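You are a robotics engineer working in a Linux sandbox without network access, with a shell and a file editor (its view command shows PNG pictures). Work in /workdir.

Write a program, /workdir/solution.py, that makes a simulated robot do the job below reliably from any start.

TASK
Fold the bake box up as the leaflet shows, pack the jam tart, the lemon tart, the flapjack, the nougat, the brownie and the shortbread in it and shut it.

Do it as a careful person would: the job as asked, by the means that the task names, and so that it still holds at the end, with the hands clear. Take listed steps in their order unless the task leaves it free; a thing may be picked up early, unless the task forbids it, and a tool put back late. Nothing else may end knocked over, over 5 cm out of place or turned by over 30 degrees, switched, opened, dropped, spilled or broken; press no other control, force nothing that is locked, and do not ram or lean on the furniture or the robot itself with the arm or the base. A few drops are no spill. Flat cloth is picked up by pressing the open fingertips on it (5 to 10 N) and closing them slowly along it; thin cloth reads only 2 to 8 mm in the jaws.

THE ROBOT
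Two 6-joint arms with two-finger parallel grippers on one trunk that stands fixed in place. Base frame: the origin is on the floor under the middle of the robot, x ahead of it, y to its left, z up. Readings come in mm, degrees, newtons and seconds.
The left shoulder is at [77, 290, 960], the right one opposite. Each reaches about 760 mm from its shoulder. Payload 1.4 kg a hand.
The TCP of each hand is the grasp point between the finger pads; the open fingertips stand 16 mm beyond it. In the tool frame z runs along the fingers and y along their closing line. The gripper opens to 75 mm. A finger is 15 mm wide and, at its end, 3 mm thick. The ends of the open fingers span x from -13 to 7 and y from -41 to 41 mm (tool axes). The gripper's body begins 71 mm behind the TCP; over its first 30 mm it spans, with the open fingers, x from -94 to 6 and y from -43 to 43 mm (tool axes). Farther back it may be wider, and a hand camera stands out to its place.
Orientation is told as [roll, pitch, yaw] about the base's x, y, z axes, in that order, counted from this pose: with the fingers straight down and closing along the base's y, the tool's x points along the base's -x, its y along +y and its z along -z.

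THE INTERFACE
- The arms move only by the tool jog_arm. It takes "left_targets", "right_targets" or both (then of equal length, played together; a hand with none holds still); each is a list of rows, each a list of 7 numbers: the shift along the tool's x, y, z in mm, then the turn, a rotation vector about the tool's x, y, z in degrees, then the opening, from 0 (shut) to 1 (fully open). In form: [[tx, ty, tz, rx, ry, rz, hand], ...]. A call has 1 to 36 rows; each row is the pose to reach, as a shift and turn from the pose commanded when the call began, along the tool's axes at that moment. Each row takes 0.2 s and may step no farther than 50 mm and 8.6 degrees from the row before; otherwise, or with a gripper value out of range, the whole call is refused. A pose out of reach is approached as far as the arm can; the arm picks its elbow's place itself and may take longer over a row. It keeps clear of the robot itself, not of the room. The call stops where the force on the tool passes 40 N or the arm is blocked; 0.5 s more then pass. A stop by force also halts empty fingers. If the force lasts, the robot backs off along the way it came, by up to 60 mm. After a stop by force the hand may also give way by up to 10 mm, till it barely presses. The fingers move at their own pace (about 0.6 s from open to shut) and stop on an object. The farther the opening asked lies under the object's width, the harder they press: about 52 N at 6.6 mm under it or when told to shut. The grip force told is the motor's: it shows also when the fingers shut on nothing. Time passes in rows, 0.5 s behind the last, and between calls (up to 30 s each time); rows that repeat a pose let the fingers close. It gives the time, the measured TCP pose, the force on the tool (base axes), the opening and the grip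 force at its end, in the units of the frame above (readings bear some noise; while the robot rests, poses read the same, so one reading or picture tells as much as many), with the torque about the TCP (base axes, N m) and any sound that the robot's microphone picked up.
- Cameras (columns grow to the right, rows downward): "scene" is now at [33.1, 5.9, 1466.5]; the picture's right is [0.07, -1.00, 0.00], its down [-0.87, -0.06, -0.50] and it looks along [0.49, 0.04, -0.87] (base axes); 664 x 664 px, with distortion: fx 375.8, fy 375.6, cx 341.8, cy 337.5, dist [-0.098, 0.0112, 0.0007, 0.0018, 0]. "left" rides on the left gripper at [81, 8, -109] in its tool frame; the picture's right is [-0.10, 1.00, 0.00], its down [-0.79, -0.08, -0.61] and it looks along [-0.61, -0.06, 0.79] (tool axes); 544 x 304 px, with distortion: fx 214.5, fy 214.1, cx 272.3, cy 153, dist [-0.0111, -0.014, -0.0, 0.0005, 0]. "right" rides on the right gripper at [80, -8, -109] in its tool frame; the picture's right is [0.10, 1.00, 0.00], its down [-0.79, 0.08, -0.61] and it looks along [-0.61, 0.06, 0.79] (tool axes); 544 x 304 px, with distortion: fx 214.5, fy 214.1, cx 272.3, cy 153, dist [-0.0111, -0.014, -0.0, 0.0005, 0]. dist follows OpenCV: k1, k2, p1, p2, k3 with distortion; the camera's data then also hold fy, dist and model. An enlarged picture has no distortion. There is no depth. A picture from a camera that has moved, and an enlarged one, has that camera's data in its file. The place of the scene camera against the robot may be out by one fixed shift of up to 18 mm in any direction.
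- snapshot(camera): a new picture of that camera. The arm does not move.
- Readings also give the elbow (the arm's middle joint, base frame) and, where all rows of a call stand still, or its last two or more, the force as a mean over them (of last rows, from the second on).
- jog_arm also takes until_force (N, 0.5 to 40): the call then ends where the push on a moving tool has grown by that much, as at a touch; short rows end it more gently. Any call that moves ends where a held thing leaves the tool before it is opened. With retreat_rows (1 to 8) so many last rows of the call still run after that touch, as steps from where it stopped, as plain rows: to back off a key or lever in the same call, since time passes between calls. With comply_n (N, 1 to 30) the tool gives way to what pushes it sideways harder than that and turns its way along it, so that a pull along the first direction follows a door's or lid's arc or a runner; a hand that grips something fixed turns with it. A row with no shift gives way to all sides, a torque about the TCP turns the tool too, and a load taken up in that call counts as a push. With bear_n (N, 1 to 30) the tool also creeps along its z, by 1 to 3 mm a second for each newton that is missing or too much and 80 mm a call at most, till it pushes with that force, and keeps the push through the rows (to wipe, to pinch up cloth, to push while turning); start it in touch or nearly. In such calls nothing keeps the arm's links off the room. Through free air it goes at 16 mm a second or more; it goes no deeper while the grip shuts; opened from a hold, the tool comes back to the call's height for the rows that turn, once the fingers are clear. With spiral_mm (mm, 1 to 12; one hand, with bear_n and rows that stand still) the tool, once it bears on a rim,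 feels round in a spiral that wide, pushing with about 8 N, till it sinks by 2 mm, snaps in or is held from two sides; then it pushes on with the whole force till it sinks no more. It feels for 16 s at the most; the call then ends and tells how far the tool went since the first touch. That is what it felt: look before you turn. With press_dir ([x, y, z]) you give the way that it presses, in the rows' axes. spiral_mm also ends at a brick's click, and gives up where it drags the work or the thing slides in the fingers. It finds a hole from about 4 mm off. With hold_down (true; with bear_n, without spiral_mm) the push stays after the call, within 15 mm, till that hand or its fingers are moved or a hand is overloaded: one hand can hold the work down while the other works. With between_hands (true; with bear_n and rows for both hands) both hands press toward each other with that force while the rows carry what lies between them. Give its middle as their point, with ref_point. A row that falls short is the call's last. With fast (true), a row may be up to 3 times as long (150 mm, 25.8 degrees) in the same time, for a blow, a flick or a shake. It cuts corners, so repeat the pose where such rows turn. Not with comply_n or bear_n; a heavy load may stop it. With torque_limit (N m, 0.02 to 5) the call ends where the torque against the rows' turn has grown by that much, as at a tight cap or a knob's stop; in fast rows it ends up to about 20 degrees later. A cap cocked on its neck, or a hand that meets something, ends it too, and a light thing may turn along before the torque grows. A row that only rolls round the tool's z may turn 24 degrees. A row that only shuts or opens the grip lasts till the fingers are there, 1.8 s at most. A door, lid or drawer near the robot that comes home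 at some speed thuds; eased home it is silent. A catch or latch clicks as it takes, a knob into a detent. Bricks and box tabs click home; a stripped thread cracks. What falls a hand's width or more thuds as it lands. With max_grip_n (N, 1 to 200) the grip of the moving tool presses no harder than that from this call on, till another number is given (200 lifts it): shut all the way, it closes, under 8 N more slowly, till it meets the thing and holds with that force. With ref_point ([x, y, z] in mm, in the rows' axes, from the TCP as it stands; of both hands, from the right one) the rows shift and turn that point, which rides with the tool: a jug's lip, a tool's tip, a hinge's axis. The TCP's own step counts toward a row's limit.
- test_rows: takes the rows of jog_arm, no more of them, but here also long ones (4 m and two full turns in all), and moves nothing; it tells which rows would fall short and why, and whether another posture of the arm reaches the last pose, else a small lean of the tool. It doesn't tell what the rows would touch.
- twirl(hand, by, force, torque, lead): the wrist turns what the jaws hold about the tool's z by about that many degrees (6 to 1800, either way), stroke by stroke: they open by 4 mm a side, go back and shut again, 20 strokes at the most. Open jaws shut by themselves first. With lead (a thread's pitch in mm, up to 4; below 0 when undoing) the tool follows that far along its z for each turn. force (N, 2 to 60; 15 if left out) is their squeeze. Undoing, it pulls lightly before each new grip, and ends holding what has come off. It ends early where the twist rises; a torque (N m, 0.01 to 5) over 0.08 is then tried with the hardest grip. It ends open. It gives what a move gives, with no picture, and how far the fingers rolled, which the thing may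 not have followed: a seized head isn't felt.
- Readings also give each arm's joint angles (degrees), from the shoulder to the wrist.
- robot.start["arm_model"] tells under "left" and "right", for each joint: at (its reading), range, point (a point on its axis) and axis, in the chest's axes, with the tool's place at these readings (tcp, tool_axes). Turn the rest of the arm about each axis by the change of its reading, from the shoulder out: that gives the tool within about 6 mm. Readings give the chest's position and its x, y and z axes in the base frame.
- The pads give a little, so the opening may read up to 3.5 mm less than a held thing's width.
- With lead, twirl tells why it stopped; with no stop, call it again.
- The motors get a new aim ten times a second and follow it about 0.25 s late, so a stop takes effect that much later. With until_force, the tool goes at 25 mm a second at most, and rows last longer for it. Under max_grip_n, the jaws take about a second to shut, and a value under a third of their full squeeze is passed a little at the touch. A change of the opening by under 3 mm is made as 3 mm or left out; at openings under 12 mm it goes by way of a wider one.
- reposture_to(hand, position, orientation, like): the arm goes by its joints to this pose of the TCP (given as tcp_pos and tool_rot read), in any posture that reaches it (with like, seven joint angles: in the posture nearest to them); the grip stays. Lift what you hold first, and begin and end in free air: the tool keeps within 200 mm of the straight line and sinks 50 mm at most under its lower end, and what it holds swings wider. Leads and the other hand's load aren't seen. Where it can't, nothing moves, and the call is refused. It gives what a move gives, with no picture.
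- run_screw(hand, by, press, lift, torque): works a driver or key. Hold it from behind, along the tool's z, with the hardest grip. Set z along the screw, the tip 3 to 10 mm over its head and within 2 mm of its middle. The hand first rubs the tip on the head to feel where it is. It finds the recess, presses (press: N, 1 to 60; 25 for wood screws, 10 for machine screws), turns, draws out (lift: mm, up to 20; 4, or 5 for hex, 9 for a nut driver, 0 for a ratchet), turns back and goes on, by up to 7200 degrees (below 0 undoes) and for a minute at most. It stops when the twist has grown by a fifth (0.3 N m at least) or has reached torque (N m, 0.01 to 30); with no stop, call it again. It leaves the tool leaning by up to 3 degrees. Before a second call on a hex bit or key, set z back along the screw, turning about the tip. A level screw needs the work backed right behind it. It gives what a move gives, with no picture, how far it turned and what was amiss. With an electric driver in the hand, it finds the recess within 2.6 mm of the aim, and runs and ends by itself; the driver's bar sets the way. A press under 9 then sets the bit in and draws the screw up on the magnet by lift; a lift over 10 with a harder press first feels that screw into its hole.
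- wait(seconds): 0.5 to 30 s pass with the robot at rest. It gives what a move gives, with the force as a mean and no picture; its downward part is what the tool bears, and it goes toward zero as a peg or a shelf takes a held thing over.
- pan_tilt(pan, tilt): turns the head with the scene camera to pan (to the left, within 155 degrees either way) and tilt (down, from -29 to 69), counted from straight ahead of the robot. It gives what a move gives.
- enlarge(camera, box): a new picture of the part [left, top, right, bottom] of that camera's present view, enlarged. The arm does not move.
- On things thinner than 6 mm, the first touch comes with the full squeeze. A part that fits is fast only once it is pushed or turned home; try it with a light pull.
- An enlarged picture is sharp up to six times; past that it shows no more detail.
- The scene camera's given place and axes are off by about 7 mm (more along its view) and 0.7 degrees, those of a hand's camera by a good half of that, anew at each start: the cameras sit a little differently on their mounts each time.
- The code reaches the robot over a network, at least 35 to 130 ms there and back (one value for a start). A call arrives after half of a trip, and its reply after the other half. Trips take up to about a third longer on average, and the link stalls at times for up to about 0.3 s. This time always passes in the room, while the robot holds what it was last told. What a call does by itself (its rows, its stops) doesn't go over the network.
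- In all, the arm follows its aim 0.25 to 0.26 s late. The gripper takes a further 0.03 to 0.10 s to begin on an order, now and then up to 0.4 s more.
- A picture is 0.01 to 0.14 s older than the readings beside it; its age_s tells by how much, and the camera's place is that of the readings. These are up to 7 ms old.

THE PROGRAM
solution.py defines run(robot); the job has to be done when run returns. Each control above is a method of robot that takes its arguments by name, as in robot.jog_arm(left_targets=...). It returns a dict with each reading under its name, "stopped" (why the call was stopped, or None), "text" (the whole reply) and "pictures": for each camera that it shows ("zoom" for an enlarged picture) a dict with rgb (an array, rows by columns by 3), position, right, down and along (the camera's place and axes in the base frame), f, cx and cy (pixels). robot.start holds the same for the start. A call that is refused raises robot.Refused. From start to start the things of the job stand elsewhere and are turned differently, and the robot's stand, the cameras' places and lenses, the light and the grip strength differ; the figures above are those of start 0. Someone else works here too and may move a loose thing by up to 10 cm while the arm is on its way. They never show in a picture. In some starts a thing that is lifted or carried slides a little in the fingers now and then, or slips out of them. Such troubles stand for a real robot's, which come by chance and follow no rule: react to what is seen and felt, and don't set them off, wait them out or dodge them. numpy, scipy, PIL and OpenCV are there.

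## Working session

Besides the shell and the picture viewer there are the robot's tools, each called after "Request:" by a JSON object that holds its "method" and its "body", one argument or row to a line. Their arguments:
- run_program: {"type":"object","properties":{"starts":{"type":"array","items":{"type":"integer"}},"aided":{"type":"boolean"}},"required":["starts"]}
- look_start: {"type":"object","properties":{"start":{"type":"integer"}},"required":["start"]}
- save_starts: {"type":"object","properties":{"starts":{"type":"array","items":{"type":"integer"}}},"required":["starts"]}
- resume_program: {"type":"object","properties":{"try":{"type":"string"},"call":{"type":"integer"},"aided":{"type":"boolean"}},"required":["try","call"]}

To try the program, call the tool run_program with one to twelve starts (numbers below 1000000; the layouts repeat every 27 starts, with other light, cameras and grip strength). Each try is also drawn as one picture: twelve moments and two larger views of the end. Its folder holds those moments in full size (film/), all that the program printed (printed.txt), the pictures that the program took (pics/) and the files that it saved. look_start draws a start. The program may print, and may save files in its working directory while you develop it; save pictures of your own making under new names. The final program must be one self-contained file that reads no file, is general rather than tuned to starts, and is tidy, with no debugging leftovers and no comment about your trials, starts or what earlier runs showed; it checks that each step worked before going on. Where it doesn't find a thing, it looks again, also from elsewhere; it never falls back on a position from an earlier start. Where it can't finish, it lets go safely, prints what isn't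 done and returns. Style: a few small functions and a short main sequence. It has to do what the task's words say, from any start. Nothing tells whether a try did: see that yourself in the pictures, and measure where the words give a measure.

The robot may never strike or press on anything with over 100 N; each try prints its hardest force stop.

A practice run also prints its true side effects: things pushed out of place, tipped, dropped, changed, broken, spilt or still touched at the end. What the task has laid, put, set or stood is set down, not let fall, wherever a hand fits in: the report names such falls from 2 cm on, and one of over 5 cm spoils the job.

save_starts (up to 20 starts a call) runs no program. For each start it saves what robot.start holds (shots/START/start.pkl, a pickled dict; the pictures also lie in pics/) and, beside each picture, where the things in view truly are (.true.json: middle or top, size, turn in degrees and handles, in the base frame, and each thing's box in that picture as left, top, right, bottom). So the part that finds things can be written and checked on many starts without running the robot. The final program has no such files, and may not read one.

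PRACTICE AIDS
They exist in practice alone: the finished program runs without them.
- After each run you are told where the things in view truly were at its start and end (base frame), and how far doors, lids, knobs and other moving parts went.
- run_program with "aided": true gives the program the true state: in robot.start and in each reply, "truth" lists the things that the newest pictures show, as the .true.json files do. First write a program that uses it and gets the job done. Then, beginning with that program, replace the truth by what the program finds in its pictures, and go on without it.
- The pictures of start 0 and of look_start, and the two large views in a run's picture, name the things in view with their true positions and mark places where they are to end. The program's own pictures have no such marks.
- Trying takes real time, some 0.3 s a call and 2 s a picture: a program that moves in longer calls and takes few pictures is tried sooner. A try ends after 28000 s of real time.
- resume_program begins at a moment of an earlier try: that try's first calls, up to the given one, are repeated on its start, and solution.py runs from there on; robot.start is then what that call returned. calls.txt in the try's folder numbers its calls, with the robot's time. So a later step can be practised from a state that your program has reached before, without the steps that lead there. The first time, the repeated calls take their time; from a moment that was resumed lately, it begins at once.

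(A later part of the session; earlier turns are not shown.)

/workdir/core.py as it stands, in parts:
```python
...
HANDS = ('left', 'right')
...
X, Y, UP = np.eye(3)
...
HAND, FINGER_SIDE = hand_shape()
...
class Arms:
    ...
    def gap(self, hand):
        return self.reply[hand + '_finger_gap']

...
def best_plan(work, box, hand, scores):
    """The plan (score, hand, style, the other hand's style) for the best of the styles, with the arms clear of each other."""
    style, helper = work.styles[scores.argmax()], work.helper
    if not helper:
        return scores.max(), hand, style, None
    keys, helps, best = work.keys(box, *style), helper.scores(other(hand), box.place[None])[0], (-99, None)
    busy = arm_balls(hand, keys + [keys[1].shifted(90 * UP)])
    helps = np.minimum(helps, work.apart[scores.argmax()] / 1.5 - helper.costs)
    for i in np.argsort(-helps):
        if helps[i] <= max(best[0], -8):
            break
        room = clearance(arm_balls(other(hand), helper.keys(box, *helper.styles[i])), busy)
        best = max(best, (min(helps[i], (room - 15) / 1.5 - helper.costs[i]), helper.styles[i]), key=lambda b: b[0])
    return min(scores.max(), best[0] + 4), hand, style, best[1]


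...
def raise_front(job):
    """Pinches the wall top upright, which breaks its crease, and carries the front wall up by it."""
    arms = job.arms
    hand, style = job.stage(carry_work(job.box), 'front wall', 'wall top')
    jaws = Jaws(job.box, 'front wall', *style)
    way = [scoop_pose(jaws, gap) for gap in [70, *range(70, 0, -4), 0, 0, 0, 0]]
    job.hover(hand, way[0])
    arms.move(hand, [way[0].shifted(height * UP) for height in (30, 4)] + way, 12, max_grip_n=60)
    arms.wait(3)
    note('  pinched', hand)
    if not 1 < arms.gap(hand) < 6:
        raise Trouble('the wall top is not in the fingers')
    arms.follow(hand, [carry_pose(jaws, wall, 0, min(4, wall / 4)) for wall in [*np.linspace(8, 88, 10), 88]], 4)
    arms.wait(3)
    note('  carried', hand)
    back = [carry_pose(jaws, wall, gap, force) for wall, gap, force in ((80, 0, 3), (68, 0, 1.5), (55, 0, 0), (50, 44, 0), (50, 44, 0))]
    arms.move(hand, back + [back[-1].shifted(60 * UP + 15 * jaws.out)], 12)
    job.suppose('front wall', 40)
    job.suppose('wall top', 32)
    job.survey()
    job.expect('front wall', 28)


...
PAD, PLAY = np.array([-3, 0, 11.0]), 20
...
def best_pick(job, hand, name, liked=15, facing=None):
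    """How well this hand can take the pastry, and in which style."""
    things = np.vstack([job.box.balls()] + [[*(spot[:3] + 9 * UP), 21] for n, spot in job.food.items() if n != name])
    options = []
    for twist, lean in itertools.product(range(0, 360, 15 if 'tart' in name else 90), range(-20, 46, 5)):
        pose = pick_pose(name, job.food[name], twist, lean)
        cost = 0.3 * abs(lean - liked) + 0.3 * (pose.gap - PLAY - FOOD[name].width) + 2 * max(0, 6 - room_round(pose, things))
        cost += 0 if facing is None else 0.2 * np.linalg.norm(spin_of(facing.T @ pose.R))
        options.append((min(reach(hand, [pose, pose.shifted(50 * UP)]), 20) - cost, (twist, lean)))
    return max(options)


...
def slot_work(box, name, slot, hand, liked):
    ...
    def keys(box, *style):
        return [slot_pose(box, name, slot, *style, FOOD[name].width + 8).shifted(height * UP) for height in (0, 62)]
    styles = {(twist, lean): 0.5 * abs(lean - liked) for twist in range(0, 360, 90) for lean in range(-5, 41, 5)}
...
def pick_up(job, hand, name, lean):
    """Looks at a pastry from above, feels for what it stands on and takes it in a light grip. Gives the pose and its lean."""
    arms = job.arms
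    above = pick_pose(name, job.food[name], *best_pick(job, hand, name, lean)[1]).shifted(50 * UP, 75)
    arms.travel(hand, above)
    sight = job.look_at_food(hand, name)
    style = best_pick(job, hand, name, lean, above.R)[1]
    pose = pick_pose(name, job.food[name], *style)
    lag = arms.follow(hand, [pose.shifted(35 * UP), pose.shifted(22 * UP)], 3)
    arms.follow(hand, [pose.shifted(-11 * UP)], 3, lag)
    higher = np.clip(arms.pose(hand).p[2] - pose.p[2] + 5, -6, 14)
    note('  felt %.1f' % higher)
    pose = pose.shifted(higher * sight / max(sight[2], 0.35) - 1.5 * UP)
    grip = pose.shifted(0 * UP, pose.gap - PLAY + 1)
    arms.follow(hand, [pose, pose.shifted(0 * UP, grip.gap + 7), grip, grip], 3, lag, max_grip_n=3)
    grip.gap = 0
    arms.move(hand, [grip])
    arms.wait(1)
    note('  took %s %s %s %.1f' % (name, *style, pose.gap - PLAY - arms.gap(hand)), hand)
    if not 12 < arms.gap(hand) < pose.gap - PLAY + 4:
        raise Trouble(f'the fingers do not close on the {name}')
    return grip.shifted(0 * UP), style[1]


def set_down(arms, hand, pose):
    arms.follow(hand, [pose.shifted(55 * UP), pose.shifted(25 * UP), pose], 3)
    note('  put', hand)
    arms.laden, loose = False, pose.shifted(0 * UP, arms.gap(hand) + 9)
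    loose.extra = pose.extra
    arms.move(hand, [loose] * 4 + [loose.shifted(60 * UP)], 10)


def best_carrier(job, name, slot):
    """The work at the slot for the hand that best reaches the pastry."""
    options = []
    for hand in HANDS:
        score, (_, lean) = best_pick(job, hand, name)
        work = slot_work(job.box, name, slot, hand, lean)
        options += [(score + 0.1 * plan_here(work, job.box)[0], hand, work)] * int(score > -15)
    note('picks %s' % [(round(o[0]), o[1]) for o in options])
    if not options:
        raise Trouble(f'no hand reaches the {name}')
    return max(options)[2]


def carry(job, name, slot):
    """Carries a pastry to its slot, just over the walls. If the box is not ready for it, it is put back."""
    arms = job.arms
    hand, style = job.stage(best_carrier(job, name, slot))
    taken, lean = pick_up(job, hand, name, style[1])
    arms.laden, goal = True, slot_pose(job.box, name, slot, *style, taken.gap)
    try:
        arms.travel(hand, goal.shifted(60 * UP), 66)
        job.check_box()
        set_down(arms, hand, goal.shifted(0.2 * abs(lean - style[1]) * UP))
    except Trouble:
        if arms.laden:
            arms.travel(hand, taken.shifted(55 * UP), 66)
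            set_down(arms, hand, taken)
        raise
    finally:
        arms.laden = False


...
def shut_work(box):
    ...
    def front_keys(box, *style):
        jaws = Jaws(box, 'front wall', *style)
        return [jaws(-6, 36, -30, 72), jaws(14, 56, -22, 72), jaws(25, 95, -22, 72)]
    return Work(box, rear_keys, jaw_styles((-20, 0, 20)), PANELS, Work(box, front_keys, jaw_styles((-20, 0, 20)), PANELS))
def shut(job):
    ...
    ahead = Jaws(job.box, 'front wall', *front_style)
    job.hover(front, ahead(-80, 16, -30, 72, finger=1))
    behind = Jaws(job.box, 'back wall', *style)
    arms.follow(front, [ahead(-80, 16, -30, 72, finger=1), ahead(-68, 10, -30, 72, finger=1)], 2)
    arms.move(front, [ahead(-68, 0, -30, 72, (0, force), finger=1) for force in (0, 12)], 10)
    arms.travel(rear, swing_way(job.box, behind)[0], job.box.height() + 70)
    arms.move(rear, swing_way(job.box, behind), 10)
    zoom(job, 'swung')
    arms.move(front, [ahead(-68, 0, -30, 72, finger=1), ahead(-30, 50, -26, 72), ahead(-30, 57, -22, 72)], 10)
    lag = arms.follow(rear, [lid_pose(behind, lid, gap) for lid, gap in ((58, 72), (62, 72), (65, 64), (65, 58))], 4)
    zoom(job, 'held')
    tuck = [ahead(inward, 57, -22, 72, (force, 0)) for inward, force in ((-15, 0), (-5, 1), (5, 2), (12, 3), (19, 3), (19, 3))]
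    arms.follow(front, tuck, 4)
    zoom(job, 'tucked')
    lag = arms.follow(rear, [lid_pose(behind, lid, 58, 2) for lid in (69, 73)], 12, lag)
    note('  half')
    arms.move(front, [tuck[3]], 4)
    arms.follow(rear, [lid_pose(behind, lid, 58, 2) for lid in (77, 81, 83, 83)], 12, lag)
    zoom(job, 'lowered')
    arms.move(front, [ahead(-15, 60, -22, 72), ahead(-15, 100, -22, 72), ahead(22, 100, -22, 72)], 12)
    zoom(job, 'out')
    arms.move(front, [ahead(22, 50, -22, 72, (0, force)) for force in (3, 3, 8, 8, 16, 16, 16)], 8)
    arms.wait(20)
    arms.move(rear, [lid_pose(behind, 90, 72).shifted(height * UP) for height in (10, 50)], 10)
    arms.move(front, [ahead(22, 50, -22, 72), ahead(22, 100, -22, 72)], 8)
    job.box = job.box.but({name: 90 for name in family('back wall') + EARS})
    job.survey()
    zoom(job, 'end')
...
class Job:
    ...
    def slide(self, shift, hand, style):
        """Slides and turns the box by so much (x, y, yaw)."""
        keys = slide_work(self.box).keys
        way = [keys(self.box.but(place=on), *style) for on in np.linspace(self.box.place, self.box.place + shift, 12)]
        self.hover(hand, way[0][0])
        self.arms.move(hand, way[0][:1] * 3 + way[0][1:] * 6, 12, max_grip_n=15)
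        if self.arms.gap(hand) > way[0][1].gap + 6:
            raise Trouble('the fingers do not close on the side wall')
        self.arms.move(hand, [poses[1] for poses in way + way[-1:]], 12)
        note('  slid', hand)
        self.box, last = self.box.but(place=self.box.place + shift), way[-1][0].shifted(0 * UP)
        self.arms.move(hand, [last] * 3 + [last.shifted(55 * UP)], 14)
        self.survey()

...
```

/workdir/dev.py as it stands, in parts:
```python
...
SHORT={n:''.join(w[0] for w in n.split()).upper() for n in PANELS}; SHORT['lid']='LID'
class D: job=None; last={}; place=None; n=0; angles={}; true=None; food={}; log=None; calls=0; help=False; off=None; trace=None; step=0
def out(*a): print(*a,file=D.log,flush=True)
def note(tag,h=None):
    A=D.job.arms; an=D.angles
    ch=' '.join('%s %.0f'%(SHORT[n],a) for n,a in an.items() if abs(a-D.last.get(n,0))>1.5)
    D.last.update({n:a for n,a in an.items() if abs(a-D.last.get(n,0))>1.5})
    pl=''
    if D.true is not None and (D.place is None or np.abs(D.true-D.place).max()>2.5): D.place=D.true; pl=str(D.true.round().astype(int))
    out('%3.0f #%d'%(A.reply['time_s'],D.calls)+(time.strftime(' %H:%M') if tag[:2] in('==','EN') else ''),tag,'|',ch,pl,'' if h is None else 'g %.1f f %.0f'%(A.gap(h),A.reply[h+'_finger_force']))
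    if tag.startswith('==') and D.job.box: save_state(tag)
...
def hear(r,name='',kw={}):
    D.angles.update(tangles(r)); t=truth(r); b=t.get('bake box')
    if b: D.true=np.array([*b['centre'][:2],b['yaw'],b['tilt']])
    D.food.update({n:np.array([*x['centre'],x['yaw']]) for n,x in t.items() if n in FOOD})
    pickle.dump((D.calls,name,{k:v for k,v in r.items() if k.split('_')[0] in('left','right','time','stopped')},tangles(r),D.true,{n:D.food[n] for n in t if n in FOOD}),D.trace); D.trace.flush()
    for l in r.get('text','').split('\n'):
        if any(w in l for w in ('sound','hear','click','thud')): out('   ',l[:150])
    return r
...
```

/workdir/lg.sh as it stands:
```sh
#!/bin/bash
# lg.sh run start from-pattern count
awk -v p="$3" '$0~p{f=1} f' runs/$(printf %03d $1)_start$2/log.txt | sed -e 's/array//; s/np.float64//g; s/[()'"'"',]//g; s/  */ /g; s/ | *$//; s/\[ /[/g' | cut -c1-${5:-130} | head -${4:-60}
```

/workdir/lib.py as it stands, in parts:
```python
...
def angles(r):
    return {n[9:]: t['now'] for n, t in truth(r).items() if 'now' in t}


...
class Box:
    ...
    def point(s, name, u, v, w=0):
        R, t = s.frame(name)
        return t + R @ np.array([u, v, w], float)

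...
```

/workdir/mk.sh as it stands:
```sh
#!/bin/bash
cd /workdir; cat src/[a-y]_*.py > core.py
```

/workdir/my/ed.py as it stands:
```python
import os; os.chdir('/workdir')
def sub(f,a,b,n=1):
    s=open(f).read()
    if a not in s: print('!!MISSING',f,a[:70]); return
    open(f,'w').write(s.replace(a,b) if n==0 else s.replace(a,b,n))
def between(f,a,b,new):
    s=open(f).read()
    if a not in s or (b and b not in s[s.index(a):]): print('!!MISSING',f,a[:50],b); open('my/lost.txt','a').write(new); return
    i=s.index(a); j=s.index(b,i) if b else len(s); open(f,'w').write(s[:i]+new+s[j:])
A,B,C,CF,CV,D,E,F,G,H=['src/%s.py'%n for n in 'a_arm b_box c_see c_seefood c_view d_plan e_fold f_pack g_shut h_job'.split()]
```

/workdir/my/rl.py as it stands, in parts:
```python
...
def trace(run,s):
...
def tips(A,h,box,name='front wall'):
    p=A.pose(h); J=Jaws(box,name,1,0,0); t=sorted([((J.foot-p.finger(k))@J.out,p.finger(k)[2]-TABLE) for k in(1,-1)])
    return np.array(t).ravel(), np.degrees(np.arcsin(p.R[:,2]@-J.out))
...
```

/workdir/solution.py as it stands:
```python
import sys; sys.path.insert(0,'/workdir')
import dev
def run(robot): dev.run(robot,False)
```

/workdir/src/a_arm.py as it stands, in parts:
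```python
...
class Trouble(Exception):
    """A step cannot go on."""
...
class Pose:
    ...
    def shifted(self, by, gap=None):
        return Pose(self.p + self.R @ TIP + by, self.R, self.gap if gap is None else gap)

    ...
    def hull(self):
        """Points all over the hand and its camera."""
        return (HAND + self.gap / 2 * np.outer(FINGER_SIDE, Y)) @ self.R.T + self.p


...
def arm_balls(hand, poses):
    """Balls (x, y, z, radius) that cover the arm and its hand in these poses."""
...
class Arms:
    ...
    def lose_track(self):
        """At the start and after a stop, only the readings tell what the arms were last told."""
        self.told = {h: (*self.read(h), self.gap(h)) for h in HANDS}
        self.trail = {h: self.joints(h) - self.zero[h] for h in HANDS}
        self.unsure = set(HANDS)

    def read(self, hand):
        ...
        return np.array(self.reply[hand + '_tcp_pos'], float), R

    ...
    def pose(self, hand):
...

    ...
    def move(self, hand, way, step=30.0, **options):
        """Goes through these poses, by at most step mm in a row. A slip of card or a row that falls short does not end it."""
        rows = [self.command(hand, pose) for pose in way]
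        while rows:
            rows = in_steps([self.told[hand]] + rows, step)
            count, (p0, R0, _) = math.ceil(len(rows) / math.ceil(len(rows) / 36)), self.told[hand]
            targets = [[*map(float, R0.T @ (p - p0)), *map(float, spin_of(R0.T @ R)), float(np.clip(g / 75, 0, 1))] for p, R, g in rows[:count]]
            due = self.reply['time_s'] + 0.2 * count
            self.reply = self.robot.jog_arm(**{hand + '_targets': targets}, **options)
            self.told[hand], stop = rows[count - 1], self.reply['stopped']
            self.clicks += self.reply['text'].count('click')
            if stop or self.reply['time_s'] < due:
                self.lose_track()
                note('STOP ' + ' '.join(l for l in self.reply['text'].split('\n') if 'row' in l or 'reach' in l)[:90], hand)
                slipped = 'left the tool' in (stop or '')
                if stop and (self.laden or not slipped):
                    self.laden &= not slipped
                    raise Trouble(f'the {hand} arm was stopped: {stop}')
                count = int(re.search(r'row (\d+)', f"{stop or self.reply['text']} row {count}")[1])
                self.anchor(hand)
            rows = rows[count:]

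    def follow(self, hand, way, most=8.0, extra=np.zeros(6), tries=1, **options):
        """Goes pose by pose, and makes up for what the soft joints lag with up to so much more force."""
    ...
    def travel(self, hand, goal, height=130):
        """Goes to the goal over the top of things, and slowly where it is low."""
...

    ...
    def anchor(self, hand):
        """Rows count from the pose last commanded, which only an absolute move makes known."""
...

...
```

```bash
cd /workdir && python3 - <<'E'
import glob,re,numpy as np
rows=[]
for f in glob.glob('runs/075_*/log.txt'):
    for l in open(f):
        if l.startswith('EXP'):
            w=l.split(); 
            if w[1]=='2': continue
            R=[[float(x.split('/')[0]) for x in t.split(',')[:2]] for t in w[5:] if ',' in t]; F=[float(t.split(',')[1].split('/')[1]) for t in w[5:] if ',' in t]
            rows.append('max%d %s %s %s: '%(3-int(w[1]),w[2],w[4],f.split('start')[1][:2])+' '.join('%.0f'%a+('>%.0f'%b if abs(b-a)>1.5 else '')+('(%d)'%g if abs(g-34*b/float(w[4]))>2.2 else '') for (a,b),g in zip(R,F)))
print('\n'.join(sorted(rows)))
E
grep -n "FOOD = " -A8 src/c_seefood.py
```

```text
max2 br 38 77: 5 3 2 6 6 2 5 5 5 3 3 3 3 3 2 5 2 8(10) 7 6 6 6 6 6 6(0)
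max2 br 38 83: 2 2 2 3 2 2 3 2 3 5 3(0) 5 5(2) 5 4 5(1) 7(3) 8(3) 5 5 7(2) 5(0) 7(1) 8(1) 11(5) 9(3) 7(3) 9(2) 8(2) 8(0)
max2 br 38 95: 1 2 3 5 5 3 5 3 5 3 2 3 3 1 5(2) 7(3) 8(5) 5(2) 6(0) 13(0)
max2 ja 41 90: 5 3 4 5 3 5 5 6 3 3 3 2(0) 4 8 4(2) 7(3) 6 5 5(2) 5 5(1) 5(2) 6(0) 7(3) 8(5) 4 5(1) 5(2) 9(5) 8(4)
max2 ja 42 96: 6 6 6 5 7>9(10) 4(0) 6(2) 5(2) 5(1) 6(2) 8 6(2) 6>13(16)
max2 le 41 77: 4 6 2 3 3 2 3 3 6 2 6 6 4 2 3 3(0) 8(2) 7(0)
max2 le 41 95: 6 5 6 6 3 5 2 4 4 3 3 2 3(0) 9(5) 6(1) 6(1) 10(4) 7(2) 6(0)
max2 le 42 83: 5 5 6>8 6 6 3 6 3 6 6 5 6 5 6 5 6 5 3 4 6 6 7 3 6 6 6 3(0)
max2 no 30 90: 3 5 3 5 2 3 2 4 2 3 3 2 3 2 3 3 2 3 2 3 3 5 5 3 3 2 3 2 4 2(0)
max2 no 30 96: 2 3 2 2 2 3 2(0) 5(0)
max3 fl 36 90: 3 4 3 6 1 5 3 6 6 5 6 5 7(9) 6 3 5 3 5 2 6 5 5 6 6 3 6 6 3 3 5
max3 fl 36 96: 3 5 7 5 3 6 5 4 5 6 5 6 5 6 5 4(0)
max3 ja 41 77: 6 6 5 7 6 6 5 5 4(1) 9(5) 8(4) 6(2) 11 11(5) 9(4) 7(2) 8(3) 9(4) 9(3) 7(0)
max3 ja 41 83: 4 6 3 6(10) 5 6 6(0) 11(6) 8(3) 7(2) 8(0) 8(2) 8(2) 7(2) 8(2) 7(2) 8(2) 9(4) 7(2) 7(3) 8(4) 8 8(4) 8(4) 8(4) 9(5) 8(4) 8(4) 9 8(3)
max3 ja 41 95: 6 6 5 5 5 5 6 5 6 7 6 5 5 4 9(5) 7(4) 7(4) 9 9>6(2) 7(4) 7(3) 9 9 7(4) 7(4) 6>9 9 7(4) 7(4) 9
max3 no 30 77: 3 2 5 2 3 5 3 6 3 2 9(7) 9(7) 7(3) 8(6) 6(3) 9(6) 6(2) 8(0) 12(3) 12(3) 12(3) 11(2) 10(2) 11(3) 12(3) 11(3) 11(3) 12(3) 12(4) 12(4)
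max3 no 30 83: 3 2 3 2 2 2 2 4 3 2 3 2 3 3 4 3 2 2 2 2 3 4 4 3 2 5>3(0) 8(4) 8(4) 8(4) 7(3)
max3 no 30 95: 3 4 5 3 5 4 3 2 4 4 4 4 5 5 4 5 3 5 3 3 4 3 2 5 5 4 2 4 5 4
max3 sh 28 90: 4 3 2 3 2 4 2 5 4 2 3 3(1) 3 2 3 3 2 3 1 2 3 2 3 2 3 5 2 3 2 4
max3 sh 28 96: 2>12(0) 8(0)
11:FOOD = {'jam tart': Pastry(42, 41, 17, (167, 6, 24), (-52, 29)), 'lemon tart': Pastry(42, 41, 17, (235, 191, 30), (52, 29)),
12-        'flapjack': Pastry(42, 36, 18, (200, 139, 51), (-52, -27)), 'nougat': Pastry(40, 30, 20, (234, 149, 160), (0, 30)),
13-        'brownie': Pastry(38, 38, 20, (108, 62, 31), (52, -27)), 'shortbread': Pastry(44, 28, 17, (226, 199, 136), (1, -26))}
14-TRAY, WOOD = TABLE + 4, np.array([201, 162, 106])
15-
16-
17-def balanced(view):
18-    """The view with its colours as logarithms, in the light in which the table's wood has its usual colour."""
19-    view, colours = copy.copy(view), view.colours(level_grid((450, 0, TABLE), 350, 10)[14:-14])
```

```bash
cd /workdir/my && cat rl.py | head -30; python3 rl.py 76 118 428 435 right; cd ..; ./lg.sh 76 90 "== shut" 22 130; ./lg.sh 76 107 "== raise_back" 100 120 | grep -v -E "food|picks|took|put" | head -40
```

```text
import sys; sys.path.insert(0,'/workdir')
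from dev import *
def trace(run,s):
    f=open('/workdir/runs/%03d_start%d/trace.bin'%(run,s),'rb'); an={}; rd={}
    while not os.path.exists('/workdir/runs/%03d_start%d/fixed.state'%(run,s)): run-=1
    zero=pickle.load(open('/workdir/runs/%03d_start%d/fixed.state'%(run,s),'rb'))['zero']
    off=pickle.load(open(sorted(glob.glob('/workdir/runs/%03d_start%d/0*.state'%(run,s)))[0],'rb'))['off']
    while True:
        try: n,name,r,a,true,food=pickle.load(f)
        except EOFError: return
        an.update(a); rd.update(r); A=Arms.__new__(Arms); A.reply=rd; A.zero=zero
        yield n,name,A,Box(true[:3]+off,an),true,food
def tips(A,h,box,name='front wall'):
    p=A.pose(h); J=Jaws(box,name,1,0,0); t=sorted([((J.foot-p.finger(k))@J.out,p.finger(k)[2]-TABLE) for k in(1,-1)])
    return np.array(t).ravel(), np.degrees(np.arcsin(p.R[:,2]@-J.out))
if __name__=='__main__':
    run,s,a,b=map(int,sys.argv[1:5]); h=sys.argv[5]; step=int(sys.argv[6]) if len(sys.argv)>6 else 1
    for n,name,A,box,true,food in trace(run,s):
        if a<=n<=b and name=='jog_arm' and (n%step==0 or A.reply['stopped']):
            t,tilt=tips(A,h,box)
            print(n,'o %.0f,%.0f i %.0f,%.0f'%tuple(t),'t%.0f f%.0f'%(tilt,A.reply[h+'_finger_force']),'|',*('%.0f'%box.angles[k] for k in('front wall','wall top','inner wall')),*([np.round(A.reply[h+'_force'])] if len(sys.argv)>7 else []),'S'*bool(A.reply['stopped']))
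428 o -365,323 i -354,321 t33 f0 | 12 38 8 
430 o -365,323 i -354,321 t33 f0 | 12 38 8 
431 o -131,53 i -63,68 t12 f0 | 12 38 8 
433 o -86,-0 i -86,-0 t-4 f43 | 0 -1 1 
435 o -87,0 i -87,0 t-4 f43 | 0 -1 1 
1745 #784 01:35 == shut
1745 #784 plan -98 -> 23 [20. 40. 70.] left right side 1 15
1765 #789 slid | [361 171 8 0] g 2.5 f 20
1773 #795 s71 0.83 [-1 0 0] !BW=20 !LID=0
1773 #795 plan 24 left 1 0 0 -1 0 0
1798 #804 swung | LLW 88 LID 60 
1805 #810 held | LLW 92 LID 59 [363 162 7 0] 
1810 #817 tucked | LLW 96 BW 81 LID 61 LF 60 
1812 #819 half
1816 #822 STOP stopped in row 1 left hand: the force on the tool passed its limit at 42 N the readings | LLW 92 LID 55 LF 68 [361 
1816 #822 TROUBLE the left arm was stopped: stopped in row 1 left hand: the force on the tool passed its limit at 42 N the reading
1830 #832 s72 0.83 [0 1 0] BW=43 LID=32 | RS 92 LS 92 BW 42 LID 33 LF 59 RBE 88 
1830 #832 01:37 == shut
1830 #832 plan 24 left 1 0 -20 -1 0 0
1855 #840 swung | BW 83 LID 66 
1861 #846 held | BW 87 LID 71 
1867 #853 tucked | BW 89 LID 65 LF 102 
1868 #855 half | LF 106 
1874 #861 lowered | LID 82 [363 152 8 0] 
1877 #863 out | LID 92 LF 88 [363 149 8 0] 
1919 #873 s73 0.78 [-2 7 0] BW=93 !LID=88 | BW 88 LID 95 LF 84 RBE 90 
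1919 #874 end
1245 #525 01:25 == raise_back
1245 #525 plan 19 left -1 10 0 0 -20 90 30
1264 #531 pinched | g 2.6 f 12
1277 #539 lifted | LID 15 g 2.6 f 11
1295 #547 s40 0.83 [0 1 0] BW=27 | LID 5 BW 23 
1295 #547 01:26 == pack jam tart
1295 #548 plan 13 -> 22 [40. 40. -100.] left right side -1 0
1316 #552 slid | [380 197 -109 1] g 2.6 f 12
1324 #558 s42 0.86 [-1 0 0]
1324 #558 plan 22 left 180 35 None
1338 #565 felt 11.1
1360 #574 check44 0.36 | BW 20 [408 269 -111 0] 
1381 #580 TROUBLE the box is not where it was
1393 #588 s45 0.59 [-9 -12 3] !RLW=102
1396 #593 s46 0.87 [-2 0 0]
1396 #593 01:28 == pack jam tart
1396 #594 plan 22 left 180 35 None
1412 #601 felt 10.7
1432 #610 check49 0.12 | [413 359 -104 0] 
1452 #616 TROUBLE the box is not where it was
1464 #624 s50 0.34 [-15 -50 0] !LLW=80 !RBE=85
1467 #629 s51 0.87 [-3 0 0]
1467 #629 01:30 == pack jam tart
1467 #630 plan 25 left 180 35 None
1484 #637 felt 11.7
1516 #652 01:31 == pack lemon tart
1516 #653 plan 17 left 180 15 None
1531 #659 felt 9.4
1557 #673 01:31 == pack flapjack
1557 #674 plan 21 left 180 15 None
1570 #680 felt 6.9
1596 #694 01:32 == pack nougat
1596 #695 plan 25 left 90 15 None
1610 #701 felt 5.6
1633 #715 01:33 == pack brownie
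1633 #716 plan 18 left 180 15 None
1645 #722 felt 4.7
1674 #737 01:33 == pack shortbread
1674 #738 plan 25 left 90 0 None
1686 #744 felt 3.8
```

```bash
cd /workdir/my && python3 - <<'E'
from rl import *
for n,name,A,box,true,food in trace(76,118):
    if n in(380,407,415,427) or 386<=n<=401 and name=='jog_arm':
        t,tilt=tips(A,'right',box); print(n,A.reply['time_s'],(A.pose('right').p-PARKED['right'].p).round() if n in (380,407,415,427) else t.round(),A.reply['right_joint angles'])
for n,name,A,box,true,food in trace(76,107):
    if 570<=n<=576 or 607<=n<=610 or 643<=n<=648:
        p=A.pose('left'); h=p.hull(); print(n,name,p.point.round(),'low body',h[FINGER_SIDE==0][h[FINGER_SIDE==0,2].argmin()].round(),true.round(),food.get('jam tart'))
E
grep -c . ../runs/076_start118/calls.txt; sed -n 389,392p ../runs/076_start118/calls.txt | cut -c1-200
```

```text
380 948.9 [ 0.  0. -0.] [-20.7, -17.9, 0.0, 96.5, 73.4, 66.3, -48.0]
386 977.1 [-50.  10. -47.  10.] [49.9, 45.9, 0.0, 91.3, 23.4, 115.0, 52.7]
388 982.3 [-48.  15. -45.  15.] [50.3, 45.2, 0.0, 91.5, 23.2, 116.1, 52.8]
389 983.3 [-47.  22. -44.  22.] [50.8, 44.5, 0.0, 91.4, 23.7, 117.2, 53.6]
390 984.4 [-45.  27. -42.  27.] [51.2, 44.1, 0.0, 90.9, 24.5, 117.6, 54.3]
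391 985.4 [-41.  33. -38.  33.] [51.8, 43.7, 0.0, 89.8, 26.0, 117.5, 55.7]
392 986.2 [-40.  36. -37.  36.] [52.1, 43.7, 0.0, 89.4, 26.4, 117.7, 56.0]
393 986.9 [-40.  35. -37.  36.] [52.1, 43.7, 0.0, 89.4, 26.3, 117.7, 56.0]
394 987.7 [-40.  35. -37.  36.] [52.1, 43.7, 0.0, 89.4, 26.3, 117.7, 56.0]
395 988.5 [-40.  35. -37.  36.] [52.1, 43.7, 0.0, 89.4, 26.3, 117.7, 56.0]
396 989.3 [-40.  35. -37.  36.] [52.1, 43.7, 0.0, 89.4, 26.3, 117.7, 56.0]
397 990.1 [-40.  35. -37.  36.] [52.2, 43.7, 0.0, 89.4, 26.3, 117.7, 56.0]
398 990.9 [-40.  35. -37.  35.] [52.1, 43.7, 0.0, 89.4, 26.3, 117.7, 56.0]
400 998.0 [-110.   83.  -67.   83.] [49.2, 30.4, 0.0, 99.1, 30.9, 113.9, 51.3]
401 1002.7 [-497.  320. -441.  318.] [-28.0, -12.1, 0.0, 95.4, 73.6, 63.1, -56.8]
407 1014.2 [  9. -35. -15.] [-28.1, -12.1, 0.0, 95.4, 73.8, 63.1, -56.8]
415 1026.0 [  9. -36. -15.] [-28.7, -12.1, 0.0, 95.3, 73.8, 62.8, -57.1]
427 1061.2 [ 10. -38. -13.] [-28.9, -11.8, 0.0, 94.7, 74.0, 62.6, -57.4]
570 jog_arm [ 230. -166.  759.] low body [ 387. -147.  780.] [ 380.  197. -108.    0.] [ 229. -167.  753.    0.]
571 wait [ 230. -166.  759.] low body [ 388. -147.  780.] [ 380.  197. -108.    0.] [ 229. -167.  753.    0.]
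572 jog_arm [355.  42. 805.] low body [466.  -1. 876.] [ 380.  197. -108.    0.] [358.  38. 796. 103.]
573 jog_arm [424. 238. 805.] low body [398.  85. 839.] [ 408.  269. -111.    0.] [ 424.  246.  803. -122.]
574 enlarge [424. 238. 805.] low body [398.  85. 839.] [ 408.  269. -111.    0.] [ 424.  246.  803. -122.]
575 jog_arm [359.  48. 810.] low body [471.  12. 883.] [ 408.  269. -111.    0.] [366.  46. 802. 112.]
576 jog_arm [ 244. -189.  808.] low body [ 388. -125.  831.] [ 408.  269. -111.    0.] [ 241. -189.  803.    0.]
607 wait [ 227. -162.  759.] low body [ 384. -143.  779.] [ 408.  269. -111.    0.] [ 223. -163.  753.    0.]
608 jog_arm [401.  62. 805.] low body [505.  19. 886.] [ 408.  269. -111.    0.] [405.  59. 798. 102.]
609 jog_arm [452. 309. 805.] low body [420. 157. 840.] [ 413.  359. -104.    0.] [ 452.  315.  803. -125.]
610 enlarge [452. 309. 805.] low body [420. 157. 840.] [ 413.  359. -104.    0.] [ 452.  315.  803. -125.]
643 wait [ 220. -160.  761.] low body [ 377. -141.  781.] [ 413.  359. -104.    0.] [ 218. -160.  752.    1.]
644 jog_arm [424.  89. 816.] low body [471. 132. 898.] [ 413.  359. -104.    0.] [426.  86. 808. 101.]
645 jog_arm [451. 404. 818.] low body [439. 249. 853.] [ 413.  359. -104.    0.] [ 450.  410.  813. -117.]
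646 enlarge [451. 404. 818.] low body [439. 249. 853.] [ 413.  359. -104.    0.] [ 450.  410.  813. -117.]
647 jog_arm [452. 405. 815.] low body [396. 259. 849.] [ 413.  359. -104.    0.] [ 451.  410.  811. -117.]
648 jog_arm [450. 405. 779.] low body [437. 249. 813.] [ 413.  359. -104.    0.] [ 449.  410.  773. -117.]
457
389 983.3 s jog_arm
390 984.4 s jog_arm
391 985.4 s jog_arm
392 986.2 s jog_arm
```

```bash
cd /workdir && PYTHONPATH=my python3 - <<'E'
from ed import *
sub('dev.py',"""        if any(w in l for w in ('sound','hear','click','thud')): out('   ',l[:150])""","""        k=re.sub(r'[-\\d.,\\[\\] ]+','',l)
        if any(w in l for w in ('sound','hear','click','thud')): out('   ',l[:150])
        elif k not in D.texts and 'row' in l: D.texts.add(k); out('   TEXT',l[:250])""")
sub('dev.py','trace=None; step=0','trace=None; step=0; texts=set()')
sub(E,"[70, *range(70, 0, -4), 0, 0, 0, 0]","[70, *range(70, 9, -4), 0, 0, 0, 0]")
sub(F,"arms.travel(hand, goal.shifted(60 * UP), 66)","arms.travel(hand, goal.shifted(70 * UP), 80)")
sub(F,"arms.travel(hand, taken.shifted(55 * UP), 66)","arms.travel(hand, taken.shifted(70 * UP), 80)")
sub(F,"0.3 * (pose.gap - PLAY - FOOD[name].width)","(FOOD[name].length + PLAY - pose.gap)")
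sub(F,"FOOD[name].width + 8","FOOD[name].length + 6")
sub(F,"3, lag, max_grip_n=3)","3, lag, max_grip_n=2.5)")
between(F,"def set_down","def best_carrier",'''def set_down(arms, hand, pose):
    """The fingers open just as the pastry lands, or they would tighten on it."""
    lag = arms.follow(hand, [pose.shifted(height * UP) for height in (55, 30, 14)], 3)
    way = [pose.shifted(0 * UP)] + [pose.shifted(0 * UP, arms.gap(hand) + 10)] * 4
    way[0].extra = way[1].extra = lag
    note('  put', hand)
    arms.laden = False
    arms.move(hand, way[:1] + way + [way[1].shifted(60 * UP)], 7)


''')
sub(H,"if self.arms.gap(hand) > way[0][1].gap + 6:","if not 1 < self.arms.gap(hand) < 6:")
E
./mk.sh; printf "import sys; sys.path.insert(0,'/workdir')\nimport dev,core\ndef steps(job):\n    yield core.raise_front,\ndef run(robot): core.TRIES=1; dev.resume(robot,[76],None,False,steps)\n" > solution.py; cd my; python3 - <<'E'
from rl import *
for n,name,A,box,true,food in trace(76,118):
    if n in(386,390,392):
        a,b=(arm_balls(h,[A.pose(h)]) for h in HANDS); d=cdist(a[:,:3],b[:,:3])-a[:,3:]-b[:,3]; i,j=np.unravel_index(d.argmin(),d.shape); print(n,d.min(),i,j,HAND[i-12],HAND[j-12],A.reply['right_force'],A.reply['left_force'])
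for s in (57,90,47,59,96,86,38,104,107,127,132):
    m=int(re.search(r'#(\d+) +carried',open('../runs/076_start%d/log.txt'%s).read())[1])
    for n,name,A,box,true,food in trace(76,s):
      if n==m:
        a,b=(arm_balls(h,[A.pose(h)]) for h in HANDS); d=cdist(a[:,:3],b[:,:3])-a[:,3:]-b[:,3]; i,j=np.unravel_index(d.argmin(),d.shape); print(s,round(box.angles['front wall']),round(d.min()),i,j,HAND[i-12],HAND[j-12]); break
E
```

```text
386 23.870740419509136 203 138 [  71.   22. -101.] [-94.   27.5 -72. ] [-3.3, -2.6, 12.7] [-1.5, 0.8, 23.0]
390 24.854415198736223 202 138 [  71.   22. -135.] [-94.   27.5 -72. ] [6.4, -0.4, -3.3] [0.7, 0.6, 23.0]
392 30.542963993551254 202 138 [  71.   22. -135.] [-94.   27.5 -72. ] [4.0, -3.8, -3.1] [-3.7, 2.9, 23.7]
57 76 45 205 11 [ 105.  -22. -101.] [  40.    0. -137.]
90 82 44 133 207 [ -94.  -55. -100.] [ 105.   22. -101.]
47 73 45 205 11 [ 105.  -22. -101.] [  40.    0. -137.]
59 65 15 11 140 [  40.    0. -137.] [-94.  55. -72.]
96 79 45 133 207 [ -94.  -55. -100.] [ 105.   22. -101.]
86 61 16 11 140 [  40.    0. -137.] [-94.  55. -72.]
38 79 42 133 207 [ -94.  -55. -100.] [ 105.   22. -101.]
104 73 43 133 207 [ -94.  -55. -100.] [ 105.   22. -101.]
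107 77 37 137 140 [ -94.    0. -100.] [-94.  55. -72.]
127 76 46 205 11 [ 105.  -22. -101.] [  40.    0. -137.]
132 73 39 137 140 [ -94.    0. -100.] [-94.  55. -72.]
```

Request:
{"method": "resume_program", "body": {
  "try": "076_start118",
  "call": 370,
  "aided": true
}}

```text
start 118: the program ran to its end; ended at 1022 s after 42 calls; force stops 0; side effects: none; picture: runs/077_start118/film.png
truly, at the start (base frame, mm): bake box middle [517.0, 205.0, 741.0], turned -11.0 degrees; jam tart middle [504.0, -238.0, 752.0], turned 111.0 degrees; bake box inside top [518.0, 207.0, 743.0], turned -11.0 degrees; lemon tart middle [482.0, -165.0, 752.0], turned 99.0 degrees; flapjack middle [432.0, -259.0, 753.0], turned 110.0 degrees; nougat middle [410.0, -187.0, 754.0], turned 103.0 degrees; brownie middle [360.0, -281.0, 754.0], turned 114.0 degrees; shortbread middle [338.0, -208.0, 752.0], turned 101.0 degrees; baking tray middle [421.0, -223.0, 744.0], turned 106.0 degrees; bake box left front ear middle [385.0, 126.0, 741.0], turned to -0.0 degrees (shut 90.0, open 0.0); bake box left side middle [404.0, 227.0, 741.0], turned to 0.0 degrees (shut 90.0, open 0.0); bake box inner wall middle [489.0, 54.0, 741.0], turned to 0.0 degrees (shut 90.0, open 0.0); bake box wall top middle [494.0, 80.0, 741.0], turned to -0.0 degrees (shut 90.0, open 0.0); bake box front wall middle [499.0, 107.0, 741.0], turned to -0.0 degrees (shut 90.0, open 0.0); bake box left back ear middle [423.0, 325.0, 741.0], turned to 0.0 degrees (shut 90.0, open 0.0); bake box right front ear middle [611.0, 84.0, 741.0], turned to -0.0 degrees (shut 90.0, open 0.0)
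truly, at the end (base frame, mm): bake box middle [478.0, 144.0, 742.0], turned -11.0 degrees; jam tart middle [504.0, -238.0, 752.0], turned 111.0 degrees; bake box inside top [478.0, 146.0, 743.0], turned -11.0 degrees; lemon tart middle [482.0, -165.0, 752.0], turned 99.0 degrees; flapjack middle [432.0, -259.0, 753.0], turned 110.0 degrees; nougat middle [410.0, -187.0, 754.0], turned 103.0 degrees; brownie middle [360.0, -281.0, 754.0], turned 114.0 degrees; shortbread middle [338.0, -208.0, 752.0], turned 101.0 degrees; bake box left lid wing middle [411.0, 358.0, 742.0], turned to 0.1 degrees (shut 90.0, open 0.0); baking tray middle [421.0, -223.0, 744.0], turned 106.0 degrees; bake box lid flap middle [531.0, 425.0, 742.0], turned to 0.0 degrees (shut 90.0, open 0.0); bake box left back ear middle [426.0, 229.0, 767.0], turned to 87.8 degrees (shut 90.0, open 0.0); bake box lid middle [514.0, 336.0, 742.0], turned to -0.0 degrees (shut 90.0, open 0.0); bake box left side middle [386.0, 161.0, 765.0], turned to 86.4 degrees (shut 90.0, open 0.0); bake box back wall middle [496.0, 243.0, 742.0], turned to 0.0 degrees (shut 90.0, open 0.0)
truly, parts that move: bake box left front ear turns from 90 (shut) to 0 (open) degrees: -0 at the start, -29.9 to 133.5 on the way, 78.3 at the end; bake box left side turns from 90 (shut) to 0 (open) degrees: 0 at the start, 0 to 149 on the way, 86.4 at the end; bake box inner wall turns from 90 (shut) to 0 (open) degrees: 0 at the start, 0 to 25.4 on the way, 11.4 at the end; bake box wall top turns from 90 (shut) to 0 (open) degrees: -0 at the start, -0 to 65.5 on the way, 35.6 at the end; bake box front wall turns from 90 (shut) to 0 (open) degrees: -0 at the start, -0.1 to 26.2 on the way, 12.1 at the end; bake box left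 back ear turns from 90 (shut) to 0 (open) degrees: 0 at the start, -30.5 to 149.8 on the way, 87.8 at the end; bake box right front ear turns from 90 (shut) to 0 (open) degrees: -0 at the start, -63.2 to 150.7 on the way, 80.6 at the end; bake box left lid wing turns from 90 (shut) to 0 (open) degrees: 0 at the start, 0 to 0.1 on the way, 0.1 at the end
Not done from this step on: raise front (the front wall does not stay folded)
```

```bash
cd /workdir; grep -E "TEXT|pinched|carried" runs/077_start118/log.txt | cut -c1-300; for s in 59 86 107 132 57; do ./lg.sh 76 $s "== raise_front" 8 | grep "plan [0-9]* [lr]"; done
```

```text
980 #19   pinched | WT 64 IW 25 RS 76  g 2.6 f 24
   TEXT right hand out of reach, approached as far as the arm can: row 1 (row 1: the arm would meet the other arm; short by 6.0 mm and 1.0 degrees)
994 #31   carried | LS 87 FW 26 WT 50 IW 14  g 2.3 f 23
940 #369 plan 6 right -1 30 50 35 -25 90 0
1058 #417 plan 7 right -1 30 50 35 -25 90 0
824 #338 plan 10 right -1 30 50 0 15 240 30
883 #365 plan 25 left left side -1 0 None
794 #330 plan 10 right -1 30 50 0 15 240 30
856 #357 plan 25 left left side -1 0 None
777 #333 plan 12 left 1 20 50 35 -5 180 30
```

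```bash
cd /workdir && PYTHONPATH=my python3 - <<'E'
from ed import *
between(A,"            due = self.reply['time_s']","            rows = rows[count:]",'''            self.reply = self.robot.jog_arm(**{hand + '_targets': targets}, **options)
            self.told[hand], stop, short = rows[count - 1], self.reply['stopped'], self.reply['text'].partition('out of reach')[2]
            self.clicks += self.reply['text'].count('click')
            if stop or short:
                self.lose_track()
                note('STOP ' + (stop or short[30:].split(chr(10))[0])[:90], hand)
                slipped = 'left the tool' in (stop or '')
                if stop and (self.laden or not slipped):
                    self.laden &= not slipped
                    raise Trouble(f'the {hand} arm was stopped: {stop}')
                count = int(re.search(r'row (\\d+)', f'{stop or short} row {count}')[1])
                self.anchor(hand)
''')
sub(D,"(room - 15) / 1.5 - helper.costs[i])","room - 33 - helper.costs[i])")
sub(G,"jaws(14, 56, -22, 72)","jaws(14, 56, -10, 72)")
sub(G,"ahead(-30, 50, -26, 72), ahead(-30, 57, -22, 72)]","ahead(-30, 50, -26, 72), ahead(-36, 57, -10, 72)]")
sub(G,"ahead(inward, 57, -22, 72, (force, 0)) for inward, force in ((-15, 0), (-5, 1), (5, 2), (12, 3), (19, 3), (19, 3))]","ahead(inward, 57, -10, 72, (force, 0)) for inward, force in ((-20, 0), (-10, 1), (0, 2), (9, 3), (14, 3), (14, 3))]")
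sub(G,"[ahead(-15, 60, -22, 72), ahead(-15, 100","[ahead(-15, 60, -14, 72), ahead(-15, 100")
E
./mk.sh; printf "import sys; sys.path.insert(0,'/workdir')\nimport dev,core\ndef run(robot): core.TRIES=1; dev.resume(robot,[73,76],None,False)\n" > solution.py; grep -H "== shut" runs/076_start{104,107,90,38}/log.txt | cut -c1-60; (cd my; python3 dry.py > dry.out 2>&1 &)
```

```text
runs/076_start104/log.txt:1965 #864 01:39 == shut () |   
runs/076_start107/log.txt:1708 #758 01:34 == shut () |   
runs/076_start107/log.txt:1902 #865 01:39 == shut () |   
runs/076_start90/log.txt:1745 #784 01:35 == shut () |   
runs/076_start90/log.txt:1830 #832 01:37 == shut () |   
runs/076_start38/log.txt:1791 #793 01:37 == shut () |   
```

```bash
cd /workdir && cat my/dry.out | tail -40 && cat solution.py && ls src && wc -l src/*.py
```

```text
0 f256 8s cpu0 sl1 LS>(-99) !!the fingers do not close on the side wall [484. 207. -30.]
1 f260 8s cpu0 sl1 LS>(-99) !!the fingers do not close on the side wall [486. 248.  -9.]
2 f244 38s cpu0 sl1 LS>(-99) !!the fingers do not close on the side wall [393. 192.   7.]
3 f224 57s cpu5 sl1 LBE>(-99) !!the fingers do not close on the side wall [417. 239. -98.]
4 f244 42s cpu0 sl1 RS>(-99) !!the fingers do not close on the side wall [462. 114. -40.]
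5 f292 9s cpu0 sl1 RS>(-99) !!the fingers do not close on the side wall [499. 242. -39.]
6 f288 7s cpu0 sl1 LS>(-99) !!the fingers do not close on the side wall [559. 244.  32.]
7 f248 8s cpu0 sl1 LS>(-99) !!the fingers do not close on the side wall [506. 220.  11.]
8 f240 9s cpu1 sl1 LS>(-99) !!the fingers do not close on the side wall [478. 137. -43.]
9 f220 65s cpu4 sl1 LBE>(-99) !!the fingers do not close on the side wall [374. 188. -71.]
10 f260 8s cpu0 sl1 LS>(-99) !!the fingers do not close on the side wall [517. 205. -11.]
11 f220 42s cpu0 sl1 LS>(-99) !!the fingers do not close on the side wall [394. 178. -37.]
12 f184 61s cpu4 sl1 LFE>(-99) !!the fingers do not close on the side wall [469. 206.  51.]
13 f216 9s cpu1 sl1 LS>(-99) !!the fingers do not close on the side wall [485. 149. -37.]
14 f224 41s cpu0 sl1 LS>(-99) !!the fingers do not close on the side wall [415. 113. -61.]
import sys; sys.path.insert(0,'/workdir')
import dev,core
def run(robot): core.TRIES=1; dev.resume(robot,[73,76],None,False)
a_arm.py
b_box.py
c_see.py
c_seefood.py
c_view.py
d_plan.py
e_fold.py
f_pack.py
g_shut.py
h_job.py
  287 src/a_arm.py
   97 src/b_box.py
  287 src/c_see.py
   71 src/c_seefood.py
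  134 src/c_view.py
  172 src/d_plan.py
  279 src/e_fold.py
  126 src/f_pack.py
   94 src/g_shut.py
  204 src/h_job.py
 1751 total
```

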